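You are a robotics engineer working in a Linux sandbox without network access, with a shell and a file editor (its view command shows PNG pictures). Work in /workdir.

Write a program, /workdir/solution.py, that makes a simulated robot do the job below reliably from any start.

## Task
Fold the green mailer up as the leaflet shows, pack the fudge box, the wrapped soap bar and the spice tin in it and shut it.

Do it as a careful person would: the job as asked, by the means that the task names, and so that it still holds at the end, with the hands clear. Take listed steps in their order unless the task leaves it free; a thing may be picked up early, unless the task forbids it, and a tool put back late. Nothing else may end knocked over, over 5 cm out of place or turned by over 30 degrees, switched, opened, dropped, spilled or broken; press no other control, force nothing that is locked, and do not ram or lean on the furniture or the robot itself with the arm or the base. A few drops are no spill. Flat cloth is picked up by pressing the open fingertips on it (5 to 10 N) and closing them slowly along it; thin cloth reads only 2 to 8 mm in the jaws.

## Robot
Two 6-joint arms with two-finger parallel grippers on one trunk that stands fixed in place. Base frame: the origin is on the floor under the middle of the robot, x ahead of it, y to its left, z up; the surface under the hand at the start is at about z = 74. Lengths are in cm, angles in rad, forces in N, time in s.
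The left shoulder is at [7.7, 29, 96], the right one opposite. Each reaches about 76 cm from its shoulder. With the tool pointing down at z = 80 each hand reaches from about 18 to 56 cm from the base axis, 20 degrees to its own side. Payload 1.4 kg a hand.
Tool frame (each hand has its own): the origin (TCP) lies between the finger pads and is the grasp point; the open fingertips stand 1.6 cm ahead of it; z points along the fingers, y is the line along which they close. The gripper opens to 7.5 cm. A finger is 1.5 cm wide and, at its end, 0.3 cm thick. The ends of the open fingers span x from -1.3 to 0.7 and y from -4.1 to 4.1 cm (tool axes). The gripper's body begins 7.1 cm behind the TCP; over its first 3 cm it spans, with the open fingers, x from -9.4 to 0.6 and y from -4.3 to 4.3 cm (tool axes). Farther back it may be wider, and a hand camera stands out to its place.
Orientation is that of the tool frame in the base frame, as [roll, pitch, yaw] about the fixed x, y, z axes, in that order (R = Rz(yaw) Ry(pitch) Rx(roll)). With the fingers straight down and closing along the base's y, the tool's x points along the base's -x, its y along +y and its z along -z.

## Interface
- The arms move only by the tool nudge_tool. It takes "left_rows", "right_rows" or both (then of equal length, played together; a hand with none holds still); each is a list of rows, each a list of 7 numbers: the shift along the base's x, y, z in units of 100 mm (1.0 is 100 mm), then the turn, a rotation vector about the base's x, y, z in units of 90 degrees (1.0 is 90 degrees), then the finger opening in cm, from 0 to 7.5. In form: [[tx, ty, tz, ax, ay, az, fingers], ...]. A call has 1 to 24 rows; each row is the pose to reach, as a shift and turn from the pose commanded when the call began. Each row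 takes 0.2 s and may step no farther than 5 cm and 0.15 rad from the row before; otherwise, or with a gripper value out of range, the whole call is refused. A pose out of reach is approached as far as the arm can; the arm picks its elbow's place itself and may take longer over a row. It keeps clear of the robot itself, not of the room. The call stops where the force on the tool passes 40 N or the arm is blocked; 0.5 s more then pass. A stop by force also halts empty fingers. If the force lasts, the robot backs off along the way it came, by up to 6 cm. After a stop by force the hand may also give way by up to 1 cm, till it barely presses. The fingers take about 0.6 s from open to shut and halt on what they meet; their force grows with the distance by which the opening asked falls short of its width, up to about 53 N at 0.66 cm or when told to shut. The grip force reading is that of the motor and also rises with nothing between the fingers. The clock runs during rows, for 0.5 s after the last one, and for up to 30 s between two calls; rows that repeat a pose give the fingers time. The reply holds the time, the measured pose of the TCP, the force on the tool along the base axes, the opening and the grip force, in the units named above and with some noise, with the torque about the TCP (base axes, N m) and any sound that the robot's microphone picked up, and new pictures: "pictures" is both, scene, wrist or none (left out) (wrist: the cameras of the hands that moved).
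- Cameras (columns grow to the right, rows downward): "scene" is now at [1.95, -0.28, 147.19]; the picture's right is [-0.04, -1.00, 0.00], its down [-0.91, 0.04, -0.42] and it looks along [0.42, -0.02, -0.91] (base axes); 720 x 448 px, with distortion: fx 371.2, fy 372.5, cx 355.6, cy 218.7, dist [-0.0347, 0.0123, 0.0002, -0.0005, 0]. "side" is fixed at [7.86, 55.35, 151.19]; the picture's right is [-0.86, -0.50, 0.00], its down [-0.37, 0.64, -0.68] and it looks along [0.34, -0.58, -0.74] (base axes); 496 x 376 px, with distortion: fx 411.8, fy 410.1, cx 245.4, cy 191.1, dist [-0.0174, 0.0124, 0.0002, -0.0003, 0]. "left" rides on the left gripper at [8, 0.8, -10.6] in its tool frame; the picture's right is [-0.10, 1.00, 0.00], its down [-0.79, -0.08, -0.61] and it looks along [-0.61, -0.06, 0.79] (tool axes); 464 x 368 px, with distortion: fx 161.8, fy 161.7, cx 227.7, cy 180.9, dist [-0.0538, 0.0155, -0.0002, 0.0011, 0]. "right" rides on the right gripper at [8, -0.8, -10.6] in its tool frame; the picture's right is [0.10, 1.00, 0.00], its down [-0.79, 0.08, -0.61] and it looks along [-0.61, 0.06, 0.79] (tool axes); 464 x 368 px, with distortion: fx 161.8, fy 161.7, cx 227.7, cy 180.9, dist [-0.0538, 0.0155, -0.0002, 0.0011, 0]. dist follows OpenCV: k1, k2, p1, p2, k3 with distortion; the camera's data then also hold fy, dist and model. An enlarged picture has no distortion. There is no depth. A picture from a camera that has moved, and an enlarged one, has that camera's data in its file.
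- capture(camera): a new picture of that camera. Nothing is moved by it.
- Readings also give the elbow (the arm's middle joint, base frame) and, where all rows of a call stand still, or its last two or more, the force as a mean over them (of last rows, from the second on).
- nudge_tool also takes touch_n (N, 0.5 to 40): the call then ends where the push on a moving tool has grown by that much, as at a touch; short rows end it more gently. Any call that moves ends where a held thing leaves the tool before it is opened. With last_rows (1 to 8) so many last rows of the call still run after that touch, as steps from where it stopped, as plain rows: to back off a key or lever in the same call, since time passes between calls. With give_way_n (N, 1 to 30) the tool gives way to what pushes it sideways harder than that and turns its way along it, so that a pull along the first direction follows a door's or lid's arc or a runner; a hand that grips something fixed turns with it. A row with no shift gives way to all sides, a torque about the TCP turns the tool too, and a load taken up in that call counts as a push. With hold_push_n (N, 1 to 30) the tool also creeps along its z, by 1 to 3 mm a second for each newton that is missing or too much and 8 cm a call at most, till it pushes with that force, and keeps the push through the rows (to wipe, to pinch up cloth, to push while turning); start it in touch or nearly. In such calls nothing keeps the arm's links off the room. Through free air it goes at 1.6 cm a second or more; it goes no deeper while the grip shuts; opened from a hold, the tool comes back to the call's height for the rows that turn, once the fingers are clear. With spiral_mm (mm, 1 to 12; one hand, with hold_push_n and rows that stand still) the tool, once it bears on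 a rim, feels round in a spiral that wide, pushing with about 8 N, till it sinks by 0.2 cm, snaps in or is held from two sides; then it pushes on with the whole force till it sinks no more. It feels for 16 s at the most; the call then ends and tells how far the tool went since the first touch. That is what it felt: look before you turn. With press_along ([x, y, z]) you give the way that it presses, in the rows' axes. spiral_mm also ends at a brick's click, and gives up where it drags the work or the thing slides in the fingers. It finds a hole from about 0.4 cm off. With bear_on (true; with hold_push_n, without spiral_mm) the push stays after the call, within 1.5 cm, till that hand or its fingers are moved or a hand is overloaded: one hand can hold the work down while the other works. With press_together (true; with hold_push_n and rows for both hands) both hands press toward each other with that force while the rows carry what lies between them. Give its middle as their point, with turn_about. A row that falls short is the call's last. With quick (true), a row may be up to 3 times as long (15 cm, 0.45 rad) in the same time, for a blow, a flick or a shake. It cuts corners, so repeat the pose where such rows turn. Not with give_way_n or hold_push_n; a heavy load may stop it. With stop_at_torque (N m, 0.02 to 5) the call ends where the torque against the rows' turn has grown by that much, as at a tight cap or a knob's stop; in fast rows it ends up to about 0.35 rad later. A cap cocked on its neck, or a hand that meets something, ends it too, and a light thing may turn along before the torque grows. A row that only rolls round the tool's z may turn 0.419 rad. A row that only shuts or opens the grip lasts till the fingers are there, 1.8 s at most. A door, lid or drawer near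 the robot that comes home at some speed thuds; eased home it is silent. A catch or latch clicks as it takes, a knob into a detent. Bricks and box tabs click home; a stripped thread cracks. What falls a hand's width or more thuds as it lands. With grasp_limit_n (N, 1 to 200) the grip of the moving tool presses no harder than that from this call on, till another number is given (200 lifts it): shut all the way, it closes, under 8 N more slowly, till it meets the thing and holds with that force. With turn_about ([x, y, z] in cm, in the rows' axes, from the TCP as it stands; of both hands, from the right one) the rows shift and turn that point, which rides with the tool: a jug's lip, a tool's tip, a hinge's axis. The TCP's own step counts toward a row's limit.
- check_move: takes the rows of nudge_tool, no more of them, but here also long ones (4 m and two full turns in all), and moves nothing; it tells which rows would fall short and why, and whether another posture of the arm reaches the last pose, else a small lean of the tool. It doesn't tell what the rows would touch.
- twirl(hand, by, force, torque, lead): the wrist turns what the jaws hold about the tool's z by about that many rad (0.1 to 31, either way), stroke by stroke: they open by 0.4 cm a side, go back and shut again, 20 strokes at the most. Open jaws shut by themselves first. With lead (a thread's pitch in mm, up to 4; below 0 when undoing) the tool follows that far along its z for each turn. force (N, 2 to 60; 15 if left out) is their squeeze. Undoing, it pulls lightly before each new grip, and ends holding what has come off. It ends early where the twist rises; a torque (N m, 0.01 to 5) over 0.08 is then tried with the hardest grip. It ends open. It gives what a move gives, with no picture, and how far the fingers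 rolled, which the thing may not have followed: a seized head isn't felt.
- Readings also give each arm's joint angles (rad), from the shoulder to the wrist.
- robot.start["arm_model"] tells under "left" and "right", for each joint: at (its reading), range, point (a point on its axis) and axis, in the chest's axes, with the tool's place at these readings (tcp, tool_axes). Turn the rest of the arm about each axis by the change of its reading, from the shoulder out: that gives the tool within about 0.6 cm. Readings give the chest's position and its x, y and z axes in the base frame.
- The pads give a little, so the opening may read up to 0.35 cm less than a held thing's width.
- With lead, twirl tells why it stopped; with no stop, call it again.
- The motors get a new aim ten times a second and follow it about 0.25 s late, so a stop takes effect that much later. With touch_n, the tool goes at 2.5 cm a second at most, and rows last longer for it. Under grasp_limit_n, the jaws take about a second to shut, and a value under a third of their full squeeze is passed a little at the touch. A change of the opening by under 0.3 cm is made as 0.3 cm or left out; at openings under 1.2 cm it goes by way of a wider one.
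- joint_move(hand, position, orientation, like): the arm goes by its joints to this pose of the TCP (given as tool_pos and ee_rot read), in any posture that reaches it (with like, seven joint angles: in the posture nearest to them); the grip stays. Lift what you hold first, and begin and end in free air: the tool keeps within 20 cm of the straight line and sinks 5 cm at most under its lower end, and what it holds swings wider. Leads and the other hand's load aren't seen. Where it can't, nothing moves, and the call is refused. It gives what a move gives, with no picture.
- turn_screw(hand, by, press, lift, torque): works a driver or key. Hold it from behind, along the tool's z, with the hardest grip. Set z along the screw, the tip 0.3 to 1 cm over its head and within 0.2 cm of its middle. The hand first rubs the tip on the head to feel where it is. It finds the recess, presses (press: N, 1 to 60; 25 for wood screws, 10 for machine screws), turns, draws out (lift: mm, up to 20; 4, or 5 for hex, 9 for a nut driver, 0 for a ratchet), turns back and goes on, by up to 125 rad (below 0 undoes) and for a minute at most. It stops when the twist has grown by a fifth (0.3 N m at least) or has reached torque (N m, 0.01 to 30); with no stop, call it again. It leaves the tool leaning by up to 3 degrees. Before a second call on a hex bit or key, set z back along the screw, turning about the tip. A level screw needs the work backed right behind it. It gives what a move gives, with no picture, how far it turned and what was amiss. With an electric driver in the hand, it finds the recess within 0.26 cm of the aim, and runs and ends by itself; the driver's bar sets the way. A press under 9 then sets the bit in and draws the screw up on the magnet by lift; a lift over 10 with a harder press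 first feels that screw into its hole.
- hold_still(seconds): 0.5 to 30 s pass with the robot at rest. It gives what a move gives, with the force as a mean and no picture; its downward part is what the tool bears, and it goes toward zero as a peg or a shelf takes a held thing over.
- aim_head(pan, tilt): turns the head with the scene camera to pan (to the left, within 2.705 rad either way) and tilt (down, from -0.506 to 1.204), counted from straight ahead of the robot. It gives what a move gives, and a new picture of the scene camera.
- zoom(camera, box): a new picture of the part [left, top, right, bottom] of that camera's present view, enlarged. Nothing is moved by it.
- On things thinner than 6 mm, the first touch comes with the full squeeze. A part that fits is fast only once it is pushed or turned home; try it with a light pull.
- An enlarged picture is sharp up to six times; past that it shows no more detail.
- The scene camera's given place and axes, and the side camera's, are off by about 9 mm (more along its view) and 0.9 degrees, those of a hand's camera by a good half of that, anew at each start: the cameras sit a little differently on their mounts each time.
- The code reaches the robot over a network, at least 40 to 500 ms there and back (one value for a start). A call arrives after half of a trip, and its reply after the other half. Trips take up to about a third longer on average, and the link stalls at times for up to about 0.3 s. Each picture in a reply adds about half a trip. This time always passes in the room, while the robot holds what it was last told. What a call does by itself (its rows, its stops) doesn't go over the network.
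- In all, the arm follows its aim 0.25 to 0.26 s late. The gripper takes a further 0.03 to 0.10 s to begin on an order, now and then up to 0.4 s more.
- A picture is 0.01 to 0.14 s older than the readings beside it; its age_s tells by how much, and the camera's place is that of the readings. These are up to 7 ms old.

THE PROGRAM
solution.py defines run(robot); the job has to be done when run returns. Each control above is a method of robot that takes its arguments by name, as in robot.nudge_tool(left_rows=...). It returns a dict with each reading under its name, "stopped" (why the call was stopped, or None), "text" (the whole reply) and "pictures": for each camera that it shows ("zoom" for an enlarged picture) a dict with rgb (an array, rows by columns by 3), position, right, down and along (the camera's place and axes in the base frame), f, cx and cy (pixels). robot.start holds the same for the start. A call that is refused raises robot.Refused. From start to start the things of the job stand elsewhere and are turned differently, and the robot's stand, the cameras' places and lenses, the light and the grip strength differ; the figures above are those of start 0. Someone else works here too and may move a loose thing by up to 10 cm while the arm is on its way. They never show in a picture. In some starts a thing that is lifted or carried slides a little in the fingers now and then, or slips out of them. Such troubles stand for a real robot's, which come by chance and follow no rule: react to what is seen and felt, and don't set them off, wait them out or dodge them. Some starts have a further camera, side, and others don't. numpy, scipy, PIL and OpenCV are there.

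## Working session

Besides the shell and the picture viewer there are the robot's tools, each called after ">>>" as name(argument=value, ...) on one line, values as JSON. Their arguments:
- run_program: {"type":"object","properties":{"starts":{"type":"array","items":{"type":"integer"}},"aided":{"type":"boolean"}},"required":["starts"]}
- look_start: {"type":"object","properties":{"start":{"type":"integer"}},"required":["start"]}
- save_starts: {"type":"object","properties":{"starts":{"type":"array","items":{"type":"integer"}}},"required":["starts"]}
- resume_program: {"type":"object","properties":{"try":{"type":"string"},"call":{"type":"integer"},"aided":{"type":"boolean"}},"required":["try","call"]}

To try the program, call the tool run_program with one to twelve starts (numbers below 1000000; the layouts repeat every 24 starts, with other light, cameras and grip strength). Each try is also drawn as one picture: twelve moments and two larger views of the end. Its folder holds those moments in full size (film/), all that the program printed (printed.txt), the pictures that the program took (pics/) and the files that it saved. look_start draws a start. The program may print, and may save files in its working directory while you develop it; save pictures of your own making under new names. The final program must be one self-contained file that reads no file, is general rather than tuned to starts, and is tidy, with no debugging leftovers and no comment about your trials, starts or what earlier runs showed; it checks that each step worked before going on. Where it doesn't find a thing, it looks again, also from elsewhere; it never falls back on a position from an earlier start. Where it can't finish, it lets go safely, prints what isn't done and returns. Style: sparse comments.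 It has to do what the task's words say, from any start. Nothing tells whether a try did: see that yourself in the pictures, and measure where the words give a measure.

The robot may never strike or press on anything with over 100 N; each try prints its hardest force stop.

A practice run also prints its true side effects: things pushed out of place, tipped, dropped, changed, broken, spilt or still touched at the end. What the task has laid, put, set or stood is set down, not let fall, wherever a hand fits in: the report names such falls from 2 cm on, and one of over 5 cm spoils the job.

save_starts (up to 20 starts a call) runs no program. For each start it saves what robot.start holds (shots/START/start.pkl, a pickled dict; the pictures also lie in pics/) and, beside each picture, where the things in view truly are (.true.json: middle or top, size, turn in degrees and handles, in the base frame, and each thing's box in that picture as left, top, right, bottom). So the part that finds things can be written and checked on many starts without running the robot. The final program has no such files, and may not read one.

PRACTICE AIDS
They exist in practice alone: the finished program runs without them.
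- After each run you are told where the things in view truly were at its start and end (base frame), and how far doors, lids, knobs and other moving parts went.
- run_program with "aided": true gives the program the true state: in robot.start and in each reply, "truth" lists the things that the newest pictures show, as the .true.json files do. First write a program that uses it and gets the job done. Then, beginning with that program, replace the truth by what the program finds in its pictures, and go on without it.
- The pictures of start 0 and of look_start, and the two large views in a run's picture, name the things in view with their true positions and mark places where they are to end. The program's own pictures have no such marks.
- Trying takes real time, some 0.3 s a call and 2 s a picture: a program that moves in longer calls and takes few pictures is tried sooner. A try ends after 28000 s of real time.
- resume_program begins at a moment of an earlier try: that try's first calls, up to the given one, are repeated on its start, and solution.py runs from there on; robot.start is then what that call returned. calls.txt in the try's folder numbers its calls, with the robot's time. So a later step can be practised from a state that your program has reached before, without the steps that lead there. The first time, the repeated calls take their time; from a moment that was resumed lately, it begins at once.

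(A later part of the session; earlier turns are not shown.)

```bash
cd /workdir; ls; ls dev; wc -l dev/*.py
```

```text
__pycache__
dev
pics
runs
shots
solution.py
start0
core.py
devtools.py
exp01.py
exp02.py
exp03.py
exp04.py
exp05.py
exp06.py
exp07.py
exp08.py
exp09.py
fitk.py
l.py
l.sh
lib.py
mk.sh
mont.py
plan.py
rect.py
steps1.py
t1.py
t2.py
t3.py
t4.py
t5.py
  326 dev/core.py
   97 dev/devtools.py
   17 dev/exp01.py
   20 dev/exp02.py
   33 dev/exp03.py
   17 dev/exp04.py
   16 dev/exp05.py
   22 dev/exp06.py
   12 dev/exp07.py
   18 dev/exp08.py
   26 dev/exp09.py
   22 dev/fitk.py
   16 dev/l.py
  130 dev/lib.py
   14 dev/mont.py
   93 dev/plan.py
   16 dev/rect.py
  332 dev/steps1.py
   13 dev/t1.py
   11 dev/t2.py
   10 dev/t3.py
   15 dev/t4.py
    7 dev/t5.py
 1283 total
```

```bash
cd /workdir; cat dev/core.py
```

```text
import re
import numpy as np
import cv2
from scipy.spatial.transform import Rotation as Rot

HANDS = ("left", "right")
SIDE = {"left": -1, "right": 1}
OTHER = {"left": "right", "right": "left"}
TABLE = 74.0
rad = np.radians


def A(*a):
    return np.array(a, float)


def unit(v):
    v = np.asarray(v, float)
    return v / np.linalg.norm(v)


def rot(axis, angle):
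    return cv2.Rodrigues(unit(axis) * float(angle))[0]


def rotvec(R):
    return Rot.from_matrix(R).as_rotvec()


def turned(vec):
    return cv2.Rodrigues(np.asarray(vec, float))[0]


def frame(z, x):
    z = unit(z)
    x = np.asarray(x, float)
    x = unit(x - z * (x @ z))
    return np.stack([x, np.cross(z, x), z], 1)


DOWN = frame([0, 0, -1], [-1, 0, 0])
TIP = A(0, 0, 1.6)


class Kinematics:
    USED = [0, 1, 3, 4, 5, 6]

    def __init__(self, model, chest):
        self.at = np.array(model["at"])[self.USED]
        self.range = np.array(model["range"])[self.USED]
        self.point = np.array(model["point"])[self.USED] + chest
        self.axis = np.array([unit(model["axis"][i]) for i in self.USED])
        self.tcp = np.array(model["tcp"]) + chest
        u, _, vt = np.linalg.svd(np.array(model["tool_axes"]).T)
        self.R = u @ vt

    def chain(self, q):
        R, t, points, axes = np.eye(3), np.zeros(3), [], []
        for p, a, d in zip(self.point, self.axis, q - self.at):
            points.append(R @ p + t)
            axes.append(R @ a)
            Ri = turned(a * d)
            t = R @ (p - Ri @ p) + t
            R = R @ Ri
        return R @ self.tcp + t, R @ self.R, np.array(points), np.array(axes)

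    def pose(self, q):
        return self.chain(q)[:2]

    def solve(self, p, R, q):
        for _ in range(50):
            pq, Rq, points, axes = self.chain(q)
            e = np.r_[p - pq, 20 * rotvec(R @ Rq.T)]
            if np.linalg.norm(e) < 3e-3:
                break
            J = np.r_[np.cross(axes, pq - points).T, 20 * axes.T]
            dq = J.T @ np.linalg.solve(J @ J.T + 0.5 * np.eye(6), e)
            dq *= min(1, 0.4 / (np.abs(dq).max() + 1e-9))
            q = np.clip(q + dq, self.range[:, 0] + 0.04, self.range[:, 1] - 0.04)
        return q, np.linalg.norm(e)

    def levers(self, q, at=TIP):
        p, R, points, axes = self.chain(q)
        return np.cross(axes, p + R @ at - points)


class Goal:
    """A pose of the TCP, a finger opening, and the force the fingertips are to exert there."""

    def __init__(self, p, R, grip=None, force=(0, 0, 0), by_joints=False):
        self.p, self.R, self.grip = np.asarray(p, float), R, grip
        self.force, self.by_joints = np.asarray(force, float), by_joints


class Arm:
    """Turns wanted poses into commands that allow for the joints' friction and softness."""
    BAND = A(0.005, 0.017, 0.014, 0.018, 0.018, 0.015)
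    STIFF = A(80, 80, 80, 10, 10, 10)

    def __init__(self, hand, start):
        self.hand = hand
        self.kin = Kinematics(start["arm_model"][hand], np.array(start["chest position"]))
        self.read(start)
        self.grip, self.contact = self.width, TIP
        self.rebase()

    def read(self, reply):
        h = self.hand
        self.p = np.array(reply[h + "_tool_pos"], float)
        self.R = Rot.from_euler("xyz", reply[h + "_ee_rot"]).as_matrix()
        self.q = self.kin.solve(self.p, self.R, np.array(reply[h + "_joint angles"])[Kinematics.USED])[0]
        self.width = reply[h + "_grip_width"]
        self.felt = np.array(reply[h + "_wrist_force"], float)

    def rebase(self):
        self.sent = (self.p, self.R)
        self.want, self.lead, self.force = self.q, np.zeros(6), np.zeros(3)

    @property
    def tip(self):
        return self.p + self.R @ TIP

    def path(self, goal, q, force, speed):
        p, R = self.kin.pose(q)
        if goal.by_joints:
            q1, miss = self.kin.solve(goal.p, goal.R, q)
            probe = [self.kin.pose(q + (q1 - q) * s)[0] for s in np.linspace(0, 1, 7)]
            length = np.linalg.norm(np.diff(probe, axis=0), axis=1).sum()
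            n = int(max(length / speed, np.abs(q1 - q).max() / 0.08)) + 1
            qs = [q + (q1 - q) * (i + 1) / n for i in range(n)]
        else:
            turn = rotvec(goal.R @ R.T)
            n = int(max(np.linalg.norm(goal.p - p) / speed, np.linalg.norm(turn) / 0.08,
                        np.linalg.norm(goal.force - force) / 4)) + 1
            qs, miss = [], 0
            for s in np.arange(1, n + 1) / n:
                q, e = self.kin.solve(p + (goal.p - p) * s, turned(turn * s) @ R, q)
                qs.append(q)
                miss = max(miss, e)
        if miss > 0.5: print("  IK miss", self.hand, round(miss, 2), goal.p, qs[-1])  # DEV
        return np.array([np.r_[q, force + (goal.force - force) * (i + 1) / len(qs)] for i, q in enumerate(qs)])

    def command(self, q, force, grip):
        self.lead = np.clip(self.lead + (q - self.want) * 4, -np.maximum(self.BAND, -self.lead),
                            np.maximum(self.BAND, self.lead))
        self.want, self.force, self.grip = q, force, grip
        aim = q + self.lead + self.kin.levers(q, self.contact) @ force / 100 / self.STIFF
        return self.kin.pose(np.clip(aim, self.kin.range[:, 0] + 0.01, self.kin.range[:, 1] - 0.01)) + (grip,)

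    @property
    def exerted(self):
        """The force that the fingertips exert, judged by how far they fall short."""
        p, R = self.kin.pose(self.want)
        levers = self.kin.levers(self.q)
        return self.force + np.linalg.solve(levers.T / self.STIFF @ levers / 100, p + R @ TIP - self.tip)

    def correct(self):
        error = self.want - self.q
        held = self.kin.solve(*self.sent, self.q)[0] - self.q
        way = np.sign(error)
        self.lead = np.where(np.abs(error) > 0.002, way * np.clip(held * way, 0.85 * self.BAND, 0.05), held - error)
        return self.command(self.want, self.force, self.grip)


class Body:
    def __init__(self, robot):
        self.robot = robot
        self.reply = robot.start
        self.arm = {h: Arm(h, robot.start) for h in HANDS}

    def take(self, reply):
        self.reply = reply
        for arm in self.arm.values():
            arm.read(reply)
        return reply

    def move(self, speed=2.5, rest=0, **ways):
        """Runs each hand through its goals; the hands reach their n-th goals together."""
        options = {k: ways.pop(k) for k in list(ways) if k not in HANDS}
        rows = {h: [] for h in ways}
        for i in range(max(map(len, ways.values()))):
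            goals = {h: w[min(i, len(w) - 1)] for h, w in ways.items()}
            parts = {}
            for h, goal in goals.items():
                arm = self.arm[h]
                parts[h] = np.vstack([np.r_[arm.want, arm.force], arm.path(goal, arm.want, arm.force, speed)])
            n = max(len(part) for part in parts.values()) - 1
            for h, part in parts.items():
                arm = self.arm[h]
                grips = np.linspace(arm.grip, arm.grip if goals[h].grip is None else goals[h].grip, n + 1)[1:]
                for s, grip in zip(np.arange(1, n + 1) / n * (len(part) - 1), grips):
                    k = min(int(s), len(part) - 2)
                    state = part[k] + (part[k + 1] - part[k]) * (s - k)
                    rows[h].append(arm.command(state[:6], state[6:], grip))
        return self.send({h: r + r[-1:] * rest for h, r in rows.items()}, **options)

    def settle(self, *hands, within=0.15, tries=2):
        for _ in range(tries):
            off = [h for h in hands if self.lag(h) > within]
            if not off:
                break
            self.send({h: [self.arm[h].correct()] * 2 for h in off})

    def lag(self, hand):
        arm = self.arm[hand]
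        p, R = arm.kin.pose(arm.want)
        return np.linalg.norm(p + R @ TIP - arm.tip)

    def fingers(self, rest=3, **grips):
        options = {k: grips.pop(k) for k in list(grips) if k not in HANDS}
        for h, grip in grips.items():
            self.arm[h].grip = grip
        return self.send({h: [self.arm[h].sent + (grip,)] * rest for h, grip in grips.items()}, **options)

    def send(self, rows, carrying=False, **options):
        """Plays the rows; False if they were cut short. Card that brushes both fingers does not count as a load."""
        while any(rows.values()):
            rows = self.split(rows)
            args = dict(options)
            for h, seq in rows.items():
                p0, R0 = self.arm[h].sent
                args[h + "_rows"] = [[*map(float, (p - p0) / 10), *map(float, rotvec(R @ R0.T) / (np.pi / 2)), float(g)]
                                     for p, R, g in seq[:24]]
                self.arm[h].sent = seq[:24][-1][:2]
            reply = self.take(self.robot.nudge_tool(**args))
            played = 24
            lost = re.search(r"stopped in row (\d+).*left the tool", reply["text"])
            short = [h for h in rows if h + " hand out of reach" in reply["text"]]
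            if lost and not carrying:
                played = int(lost.group(1)) - 1
                for h in rows:
                    self.arm[h].sent = (self.arm[h].p, self.arm[h].R)
            elif reply["stopped"] or short:
                for h in (rows if reply["stopped"] else short):
                    self.arm[h].rebase()
                return False
            rows = {h: seq[played:] for h, seq in rows.items()}
        return True

    def split(self, rows):
        out = {h: [] for h in rows}
        last = {h: self.arm[h].sent for h in rows}
        for step in zip(*rows.values()):
            step = dict(zip(rows, step))
            turn = {h: rotvec(step[h][1] @ last[h][1].T) for h in rows}
            n = 1 + int(max(max(np.linalg.norm(step[h][0] - last[h][0]) / 4.8, np.linalg.norm(turn[h]) / 0.145) for h in rows))
            for h, (p, R, grip) in step.items():
                p0, R0 = last[h]
                out[h] += [(p0 + (p - p0) * s, turned(turn[h] * s) @ R0, grip) for s in np.arange(1, n + 1) / n]
                last[h] = (p, R)
        return out


# The mailer: u runs along it to the right, v toward the lid, z up. Each panel has its parent,
# a point and the axis of its crease, and its outline on the flat blank.
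CARD = 0.3


def blank_panels():
    notch = [(1.05 * np.cos(a), -11.88 + 1.05 * np.sin(a)) for a in np.linspace(np.pi, 0, 5)]
    corner = [(8.3, 22.8), (8.3, 26.3), (7.8, 27.55), (6.5, 28.1)]
    panels = {
        "base": (None, None, None, [(-9.8, -5.65), (9.8, -5.65), (9.8, 5.65), (-9.8, 5.65)]),
        "front": ("base", (0, -5.65), (-1, 0), [(-9.55, -11.88)] + notch + [(9.55, -11.88), (9.55, -5.65), (-9.55, -5.65)]),
        "back": ("base", (0, 5.65), (1, 0), [(-9.55, 5.65), (9.55, 5.65), (9.55, 11.75), (-9.55, 11.75)]),
        "lid": ("back", (0, 11.75), (1, 0), [(-8.75, 11.75), (8.75, 11.75), (8.75, 22.8), (-8.75, 22.8)]),
        "flap": ("lid", (0, 22.8), (1, 0), corner + [(-u, v) for u, v in corner[::-1]]),
    }
    ear = [(9.5, 6.1), (14.3, 6.1), (14.7, 6.5), (14.7, 10.1), (12.25, 11.5), (9.5, 11.65)]
    sides = {
        "outer": ("base", 9.8, [(9.8, -5.8), (15.93, -5.8), (15.93, 5.8), (9.8, 5.8)]),
        "top": ("outer", 15.93, [(15.93, -5.4), (16.57, -5.4), (16.57, 5.4), (15.93, 5.4)]),
        "inner": ("top", 16.57, [(16.57, -5.4), (22.55, -5.1), (22.55, 5.1), (16.57, 5.4)]),
        "front ear": ("front", 9.5, [(u, -v) for u, v in ear[::-1]]),
        "back ear": ("back", 9.5, ear),
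        "wing": ("lid", 8.73, [(8.73, 11.95), (9.9, 12.2), (11.1, 12.9), (12.5, 14.5), (13.95, 16.8), (13.95, 20.4), (8.73, 22.2)]),
    }
    for h, s in SIDE.items():
        for name, (parent, u, outline) in sides.items():
            parent = parent if parent in ("base", "front", "back", "lid") else h + " " + parent
            panels[h + " " + name] = (parent, (s * u, 0), (0, -s), [(s * a, b) for a, b in outline[::s]])
    return panels


PANELS = blank_panels()
CREASES = [name for name in PANELS if name != "base"]


class Mailer:
    """Where the mailer lies, and how far each crease is folded (degrees)."""

    def __init__(self, origin, R, folds=None):
        self.origin, self.R = np.asarray(origin, float), R
        self.fold = dict.fromkeys(CREASES, 0.0) | dict(folds or {})

    @staticmethod
    def at(x, y, turn=0.0, folds=None):
        return Mailer(A(x, y, TABLE), rot([0, 0, 1], turn - np.pi / 2), folds)

    @property
    def turn(self):
        return np.arctan2(self.R[1, 1], self.R[0, 1])

    def but(self, folds):
        return Mailer(self.origin, self.R, self.fold | folds)

    def point(self, u, v, z=0.0):
        return self.origin + self.R @ A(u, v, z)

    def placed(self):
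        out = {}
        for name, (parent, pivot, axis, _) in PANELS.items():
            if parent is None:
                out[name] = (self.R, self.origin + self.R[:, 2] * CARD / 2)
                continue
            R, t = out[parent]
            Rc, p = turned(A(*axis, 0) * rad(self.fold[name])), A(*pivot, 0)
            out[name] = (R @ Rc, R @ (p - Rc @ p) + t)
        return out

    def goal(self, hand, tip, z, x, grip=None, force=(0, 0, 0), at=TIP, by_joints=False):
        """A goal given for the right hand in the mailer's axes; the left hand gets its mirror image."""
        mirror = A(SIDE[hand], 1, 1)
        R = self.R @ frame(mirror * z, mirror * x)
        at = at * A(1, SIDE[hand], 1)
        return Goal(self.point(*(mirror * tip)) - R @ at, R, grip, self.R @ (mirror * force), by_joints)
```

```bash
cd /workdir; cat dev/devtools.py; cat dev/mk.sh dev/l.sh; cat dev/exp07.py; cat dev/plan.py
```

```text
import json, pickle, os, builtins
def print(*a, **k):
    with open("log.txt", "a") as f: builtins.print(*a, file=f)
np.set_printoptions(precision=2, suppress=True, linewidth=200)
TRUE = {"front wall": "front", "back wall": "back", "lid": "lid"}
for _h in HANDS:
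    TRUE.update({f"{_h} outer wall": f"{_h} outer", f"{_h} wall top": f"{_h} top", f"{_h} inner wall": f"{_h} inner",
                 f"{_h} front ear": f"{_h} front ear", f"{_h} back ear": f"{_h} back ear", f"{_h} lid wing": f"{_h} wing"})
def short(n): return "".join(w[0] for w in n.split()).upper() if " " in n else n
class Spy:
    """Wraps the robot in development: logs odd reply lines and collects the truth."""
    def __init__(s, robot):
        s.robot = robot; s.start = robot.start; s.Refused = robot.Refused; s.things = {}; s.n = 0; s.t = 0; s.cam = {}; s.fresh = set(); s.log = []
        s.note(robot.start, "start")
    def note(s, r, name):
        s.t = r.get("t", s.t); s.cam.update(r.get("pictures") or {})
        for l in r["text"].split("\n"):
            if not re.match(r"(t:|stops so far|left_|right_|chest|head pan|(left|right) joints allow|[0-9.]+ times|$)", l) and name != "check_move": print(f"  >>[{s.n}]", l[:230])
        s.fresh = set()
        for t in r.get("truth") or []:
            n = t["name"].replace("green mailer ", ""); n = TRUE.get(n, "flap" if "flap" in n else n)
            s.things[n] = t; s.fresh.add(n)
        s.derive()
    def derive(s):
        T = s.things; F = s.fresh
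        if "green mailer" not in F: return
        c = A(*T["green mailer"]["centre"]); a = rad(T["green mailer"]["yaw"])
        vs = [A(*T[f"{h} {n}"]["axis"]) * -SIDE[h] for h in HANDS for n in ("outer", "top", "inner") if f"{h} {n}" in F]
        us = [(A(*T[f"{h} outer"]["pivot"]) - c) * SIDE[h] for h in HANDS if f"{h} outer" in F]
        u = unit(sum(us)) if us else A(np.cos(a), np.sin(a), 0)
        v = unit(sum(vs)) if vs else np.cross([0, 0, 1], u); v = unit(v - u * (u @ v)); w = np.cross(u, v)
        s.R = np.stack([u, v, w], 1); s.c = c
        def ang(part, sign):
            d = [A(*T[f"{h} {part}"]["axis"]) * -SIDE[h] for h in HANDS if f"{h} {part}" in F]
            return np.degrees(np.arctan2(sign * sum(d) @ w, sum(d) @ v)) if d else None
        def put(n, val):
            if n not in F and val is not None: T[n] = dict(now=(val + 60) % 360 - 60); F.add(n)
        put("front", ang("front ear", -1)); put("back", ang("back ear", 1))
        l = ang("wing", 1)
        if l is not None and "back" in F: put("lid", l - T["back"]["now"])
    def __getattr__(s, name):
        f = getattr(s.robot, name)
        def call(*a, **k):
            r = f(*a, **k); s.n += 1; s.note(r, name); return r
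        return call
    def mailer(s):
        t = s.things["green mailer"]; a = rad(t["yaw"] + 90); a = (a + np.pi / 2) % np.pi - np.pi / 2
        return Mailer.at(t["centre"][0], t["centre"][1], a, {n: v["now"] for n, v in s.things.items() if "now" in v})
    def state(s, tag=""):
        t = s.things["green mailer"]
        print(f"[{s.n}] {tag} box {t['centre']} {t['yaw']:.0f} tilt {t['tilt']} | " + " ".join(f"{short(n)}={s.things[n]['now']:.0f}" + ("" if n in s.fresh else "?") for n in CREASES if n in s.things))
    def look(s, P, half, cam="scene"):
        c = s.cam[cam]; d = np.asarray(P) - c["position"]; z = d @ c["along"]
        x = c["cx"] + c["f"] * (d @ c["right"]) / z; y = c["cy"] + c["f"] * (d @ c["down"]) / z
        H, W = c["rgb"].shape[:2]; w = min(W / 2, c["f"] * half / z); hh = w * H / W
        x = np.clip(x, w, W - w); y = np.clip(y, hh, H - hh)
        return s.zoom(camera=cam, box=[int(x - w), int(y - hh), int(x + w), int(y + hh)])
def tips(b, m, hands=HANDS):
    return " ".join(f"{h[0]} {m.R.T @ (b.arm[h].tip - m.origin)} F{m.R.T @ b.arm[h].felt} g{b.arm[h].width:.1f}" for h in hands)
def checkpoint(b, name, extra=None):
    s = b.robot
    st = {k: v for k, v in s.start.items() if k != "pictures"}
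    pickle.dump(dict(n=s.n, start=st, arm={h: {k: v for k, v in vars(a).items() if k != "kin"} for h, a in b.arm.items()}, things=s.things, cam=s.cam, extra=extra, hold=vars(b.hold) if hasattr(b, "hold") else None), open(f"ck_{name}.pkl", "wb"))
    print(f"CHECKPOINT {name} call {s.n}")
def begin(robot, resume=None):
    s = Spy(robot)
    if not resume: return Body(s), s, None
    ck = pickle.load(open("/workdir/runs/%s/ck_%s.pkl" % resume, "rb"))
    s.start = ck["start"]; s.things = ck["things"] | s.things; s.cam = ck["cam"] | s.cam; s.n = ck["n"]
    b = Body(s)
    for h, a in b.arm.items(): vars(a).update(ck["arm"][h])
    if ck.get("hold"): b.hold = Goal(0, 0); vars(b.hold).update(ck["hold"])
    return b, s, ck["extra"]
def see(b, tag, half=30, side=True):
    s = b.robot; m = s.mailer(); P = m.point(0, 4, 3)
    if side and "side" in s.cam: s.look(P, half, "side")
    f = set(s.fresh); s.look(P, half); s.fresh |= f
    s.state(tag); return s.mailer()
LOG = []
_take = Body.take
def _logtake(b, r):
    _take(b, r)
    for h, a in b.arm.items(): LOG.append(dict(h=h, n=b.robot.n, q=a.q, cmd=a.kin.solve(*a.sent, a.q)[0], F=a.felt, M=np.array(r[h + "_moment"]), want=a.want, ff=a.force, lead=a.lead, stop=r["stopped"]))
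    pickle.dump(LOG, open("log.pkl", "wb"))
    return r
Body.take = _logtake
def tips(b, m, hands=HANDS):
    return " ".join(f"{h[0]} {np.round(m.R.T @ (b.arm[h].tip - m.origin), 1)} F{np.round(m.R.T @ b.arm[h].felt)} X{np.round(m.R.T @ b.arm[h].exerted)} g{b.arm[h].width:.1f}" for h in hands)

_send = Body.send
def _strict(b, rows, **k):
    ok = _send(b, rows, **k)
    if not ok and not k.get("touch_n") and not getattr(b, "lenient", 0):
        see(b, "ABORT"); raise RuntimeError("stopped")
    return ok
Body.send = _strict
#!/bin/bash
cd /workdir; cat dev/core.py dev/devtools.py dev/steps1.py dev/${1:-exp07}.py > solution.py; python3 -m py_compile solution.py
#!/bin/bash
# l.sh [n] [width]: log of the newest run(s), showing only creases that changed; HOLD=1 keeps the left hand's numbers
for d in $(ls -d /workdir/runs/* | tail -${1:-1}); do echo "== $d"; python3 /workdir/dev/l.py $d/log.txt | if [ -z "$HOLD" ]; then sed "s/l \[[^g]* g0.0 r /r /; s/array//g"; else cat; fi | cut -c1-${2:-200}; tail -3 $d/printed.txt; done

def run(robot):
    b, s, _ = begin(robot, ("051_start7", "side"))
    m = s.mailer()
    aside(b, m, "right"); let_up(b, "left"); aside(b, m, "left")
    hold_in(b, m, "right"); m = see(b, "held", side=False)
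    fold_ear(b, m, "left", "back"); m = see(b, "ear", 18, side=False)
    fold_ear(b, m, "left", "front"); m = see(b, "ears", 18, side=False); checkpoint(b, "ears")
    aside(b, m, "left")
    lift_side(b, m, "left"); checkpoint(b, "lifted"); roll_side(b, m, "left"); seat(b, m, "left")
    aside(b, m, "left"); let_up(b, "right"); aside(b, m, "right"); park(b)
    m = see(b, "sides", 18); checkpoint(b, "sides")
import pickle, sys
exec(open('/workdir/dev/core.py').read())
np.set_printoptions(precision=2, suppress=True, linewidth=200)
S0 = pickle.load(open('/workdir/shots/0/start.pkl', 'rb'))
KIN = {h: Kinematics(S0["arm_model"][h], np.array(S0["chest position"])) for h in HANDS}
PROF = np.array([(1.6, -0.7, 0.3), (0.7, -1.35, 0.42), (-1.2, -2.9, 0.75), (-3.5, -5.0, 1.4), (-5, -6.8, 2.1), (-6.5, -9.4, 2.7)])
def cloud(g, hand):
    """points, radii, distance behind the tip"""
    P = []
    for z in np.r_[1.6, 1.1, np.arange(0.5, -6.6, -0.7)]:
        x0 = np.interp(-z, -PROF[:, 0], PROF[:, 1]); t = np.interp(-z, -PROF[:, 0], PROF[:, 2])
        for x in np.linspace(x0, 0.6, int((0.6 - x0) / 0.9) + 2):
            for s in (-1, 1):
                P += [(x, s * (g / 2 + t), z, 0)] + ([(x, s * g / 2, z, 0)] if g > 0.5 or x in (x0, 0.6) else [])
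    w = max(5, g / 2 + 2.7)
    for x in np.linspace(-9.6, 0.8, 9):
        for y in np.linspace(-w, w, 8):
            for z in (-7.1, -8.5, -10): P.append((x, y, z, 0))
    for z in np.arange(-11, -18, -2.): P.append((-4.4, 0, z, 3.2))
    for x in np.arange(-1, 8, 1.): P.append((x, 0, -12.8, 0.7))
    P.append((8.7, -0.8 * SIDE[hand], -11.7, 2.2))
    return np.array(P)
_C = {}
def hand_cloud(hand, p, R, g, q=None):
    c = _C.get((g, hand))
    if c is None: c = _C[(g, hand)] = cloud(g, hand)
    P = c[:, :3] @ R.T + p; r = c[:, 3]; back = 1.6 - c[:, 2]
    if q is not None:
        pts = KIN[hand].chain(q)[2]
        ex = [(pts[5] + R[:, 2] * -3.6, 4.2), (pts[3] + (pts[5] - pts[3]) * 0.35, 4.5), (pts[3], 4.5)] + [(pts[2] + (pts[3] - pts[2]) * s, 4) for s in (0, .2, .4, .6, .8)]
        P = np.vstack([P, [e[0] for e in ex]]); r = np.r_[r, [e[1] for e in ex]]; back = np.r_[back, [25] * len(ex)]
    return P, r, back
def panel_dist(P, name, placed):
    """distance to the card, and signed height over its plane"""
    R, t = placed[name]; L = (P - t) @ R; poly = np.array([p for p in PANELS[name][3] if not (name == "front" and abs(p[0]) < 2)])
    e = np.roll(poly, -1, 0) - poly; d = L[:, None, :2] - poly
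    s = np.clip((d * e).sum(2) / (e * e).sum(1), 0, 1); dd = np.linalg.norm(d - s[..., None] * e, axis=2).min(1)
    inside = (e[:, 0] * d[..., 1] - e[:, 1] * d[..., 0] >= 0).all(1)
    return np.hypot(np.where(inside, 0, dd), L[:, 2]) - 0.15, L[:, 2], inside
def margin(hand, q):
    K = KIN[hand]; m = np.minimum(q - K.range[:, 0], K.range[:, 1] - q); m[2] = min(m[2], q[2] - 0.45)
    return m
def report(m, goals, tag="", skip=(), q0={}, minback=2.0):
    placed = m.placed(); out = tag; C = {}
    for h, g in goals.items():
        q, e = KIN[h].solve(g.p, g.R, q0.get(h, KIN[h].at))
        if e > 0.05: q, e = KIN[h].solve(g.p, g.R, KIN[h].at)
        q0[h] = q
        P, r, back = C[h] = hand_cloud(h, g.p, g.R, g.grip or 0, q)
        sel = back > minback; mm = margin(h, q)
        d = sorted(((panel_dist(P[sel], n, placed)[0] - r[sel]).min(), n) for n in PANELS if n not in skip)
        low = back > 6; keep = (back > 6) & (P[:, 2] - r < 93) & (np.arange(len(P)) < len(P) - 5)
        out += f" | {h[0]} ik{e:.1f} j{mm.argmin()}:{mm.min():.2f} tab{(P[low, 2] - r[low]).min() - 74:.1f} x{(P[keep, 0] - r[keep]).min() if keep.any() else 99:.0f}..{(P[:, 0] + r).max():.0f} " + ",".join(f"{n}:{v:.1f}" for v, n in d[:2])
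    if len(C) == 2:
        (P, r, _), (Q, s, _) = C.values()
        out += f" | hands {(np.linalg.norm(P[:, None] - Q, axis=2) - r[:, None] - s).min():.1f}"
    print(out)
def draw(m, goals, eye=(1, 0.0, -1), size=420, scale=7.5):
    F = frame(eye, [0, -1, 0] if abs(unit(eye)[1]) < 0.9 else [1, 0, 0]); F = np.stack([F[:, 0], np.cross(F[:, 2], F[:, 0]), F[:, 2]], 1)
    if F[2, 1] > 0: F = F * A(-1, -1, 1)
    c = m.point(0, 2, 7); im = np.full((size, size, 3), 235, np.uint8); items = []
    pr = lambda P: (P - c) @ F
    for n, (R, t) in m.placed().items():
        Q = pr(np.c_[PANELS[n][3], np.zeros(len(PANELS[n][3]))] @ R.T + t); items.append((Q[:, 2].mean(), 'p', Q, abs(R[:, 2] @ unit([.3, .5, 1]))))
    for h, g in goals.items():
        P, r, _ = hand_cloud(h, g.p, g.R, g.grip or 0, KIN[h].solve(g.p, g.R, KIN[h].at)[0])
        items += [(q[2], 's', q, (rr, h)) for q, rr in zip(pr(P), r)]
    for _, k, Q, a in sorted(items, key=lambda i: -i[0]):
        if k == 'p':
            pp = (Q[:, :2] * scale + size / 2).astype(np.int32); cv2.fillPoly(im, [pp], (60, int(110 + 100 * a), 60)); cv2.polylines(im, [pp], True, (0, 0, 0))
        else: cv2.circle(im, tuple((Q[:2] * scale + size / 2).astype(int)), max(1, int(a[0] * scale)), (200, 60, 0) if a[1] == 'left' else (0, 60, 200), 1)
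    return im
from scipy.optimize import minimize
def xdir(a): return A(np.sin(rad(a)), -np.cos(rad(a)), 0)
def score(m, h, g, other=None, skip=(), minback=2.5, why=False, contact=TIP):
    """smallest clearance, scaled by the expected error at that distance from the tip"""
    K = KIN[h]; q, e = K.solve(g.p, g.R, K.at); placed = m.placed()
    P, r, back = hand_cloud(h, g.p, g.R, g.grip or 0, q); tol = 0.5 + 0.06 * back; sel = back > minback
    s = {n: ((panel_dist(P[sel], n, placed)[0] - r[sel]) / tol[sel]).min() for n in PANELS if n not in skip and n != "base"}
    low = back > 4; s["table"] = ((P[low, 2] - r[low] - 74.3) / tol[low]).min()
    s["ik"] = margin(h, q).min() * 8 - e * 2
    pc, Rc = K.pose(q + K.levers(q, contact) @ g.force / 100 / Arm.STIFF); C, rc, bc = hand_cloud(h, pc, Rc, g.grip or 0)
    keep = (bc > 6) & (C[:, 2] - rc < 90); s["keep"] = (C[keep, 0] - rc[keep]).min() - 15.5 if keep.any() else 9
    if other is not None:
        o = OTHER[h]; Q, rq, _ = hand_cloud(o, other.p, other.R, other.grip or 0, KIN[o].solve(other.p, other.R, KIN[o].at)[0])
        s["hands"] = (np.linalg.norm(P[::2, None] - Q[::2], axis=2) - r[::2, None] - rq[::2]).min() - 2.5
    return " ".join(f"{n}:{v:.1f}" for n, v in sorted(s.items(), key=lambda i: i[1])[:3]) if why else min(s.values())
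def search(f, starts, step=15):
    out = []
    for x0 in starts:
        x0 = np.array(x0, float); r = minimize(lambda x: -f(x), x0, method="Nelder-Mead", options=dict(initial_simplex=np.vstack([x0, x0 + step * np.eye(len(x0))]), maxfev=90, xatol=1, fatol=0.02))
        out.append((round(-r.fun, 2), np.round(r.x)))
    return out
```

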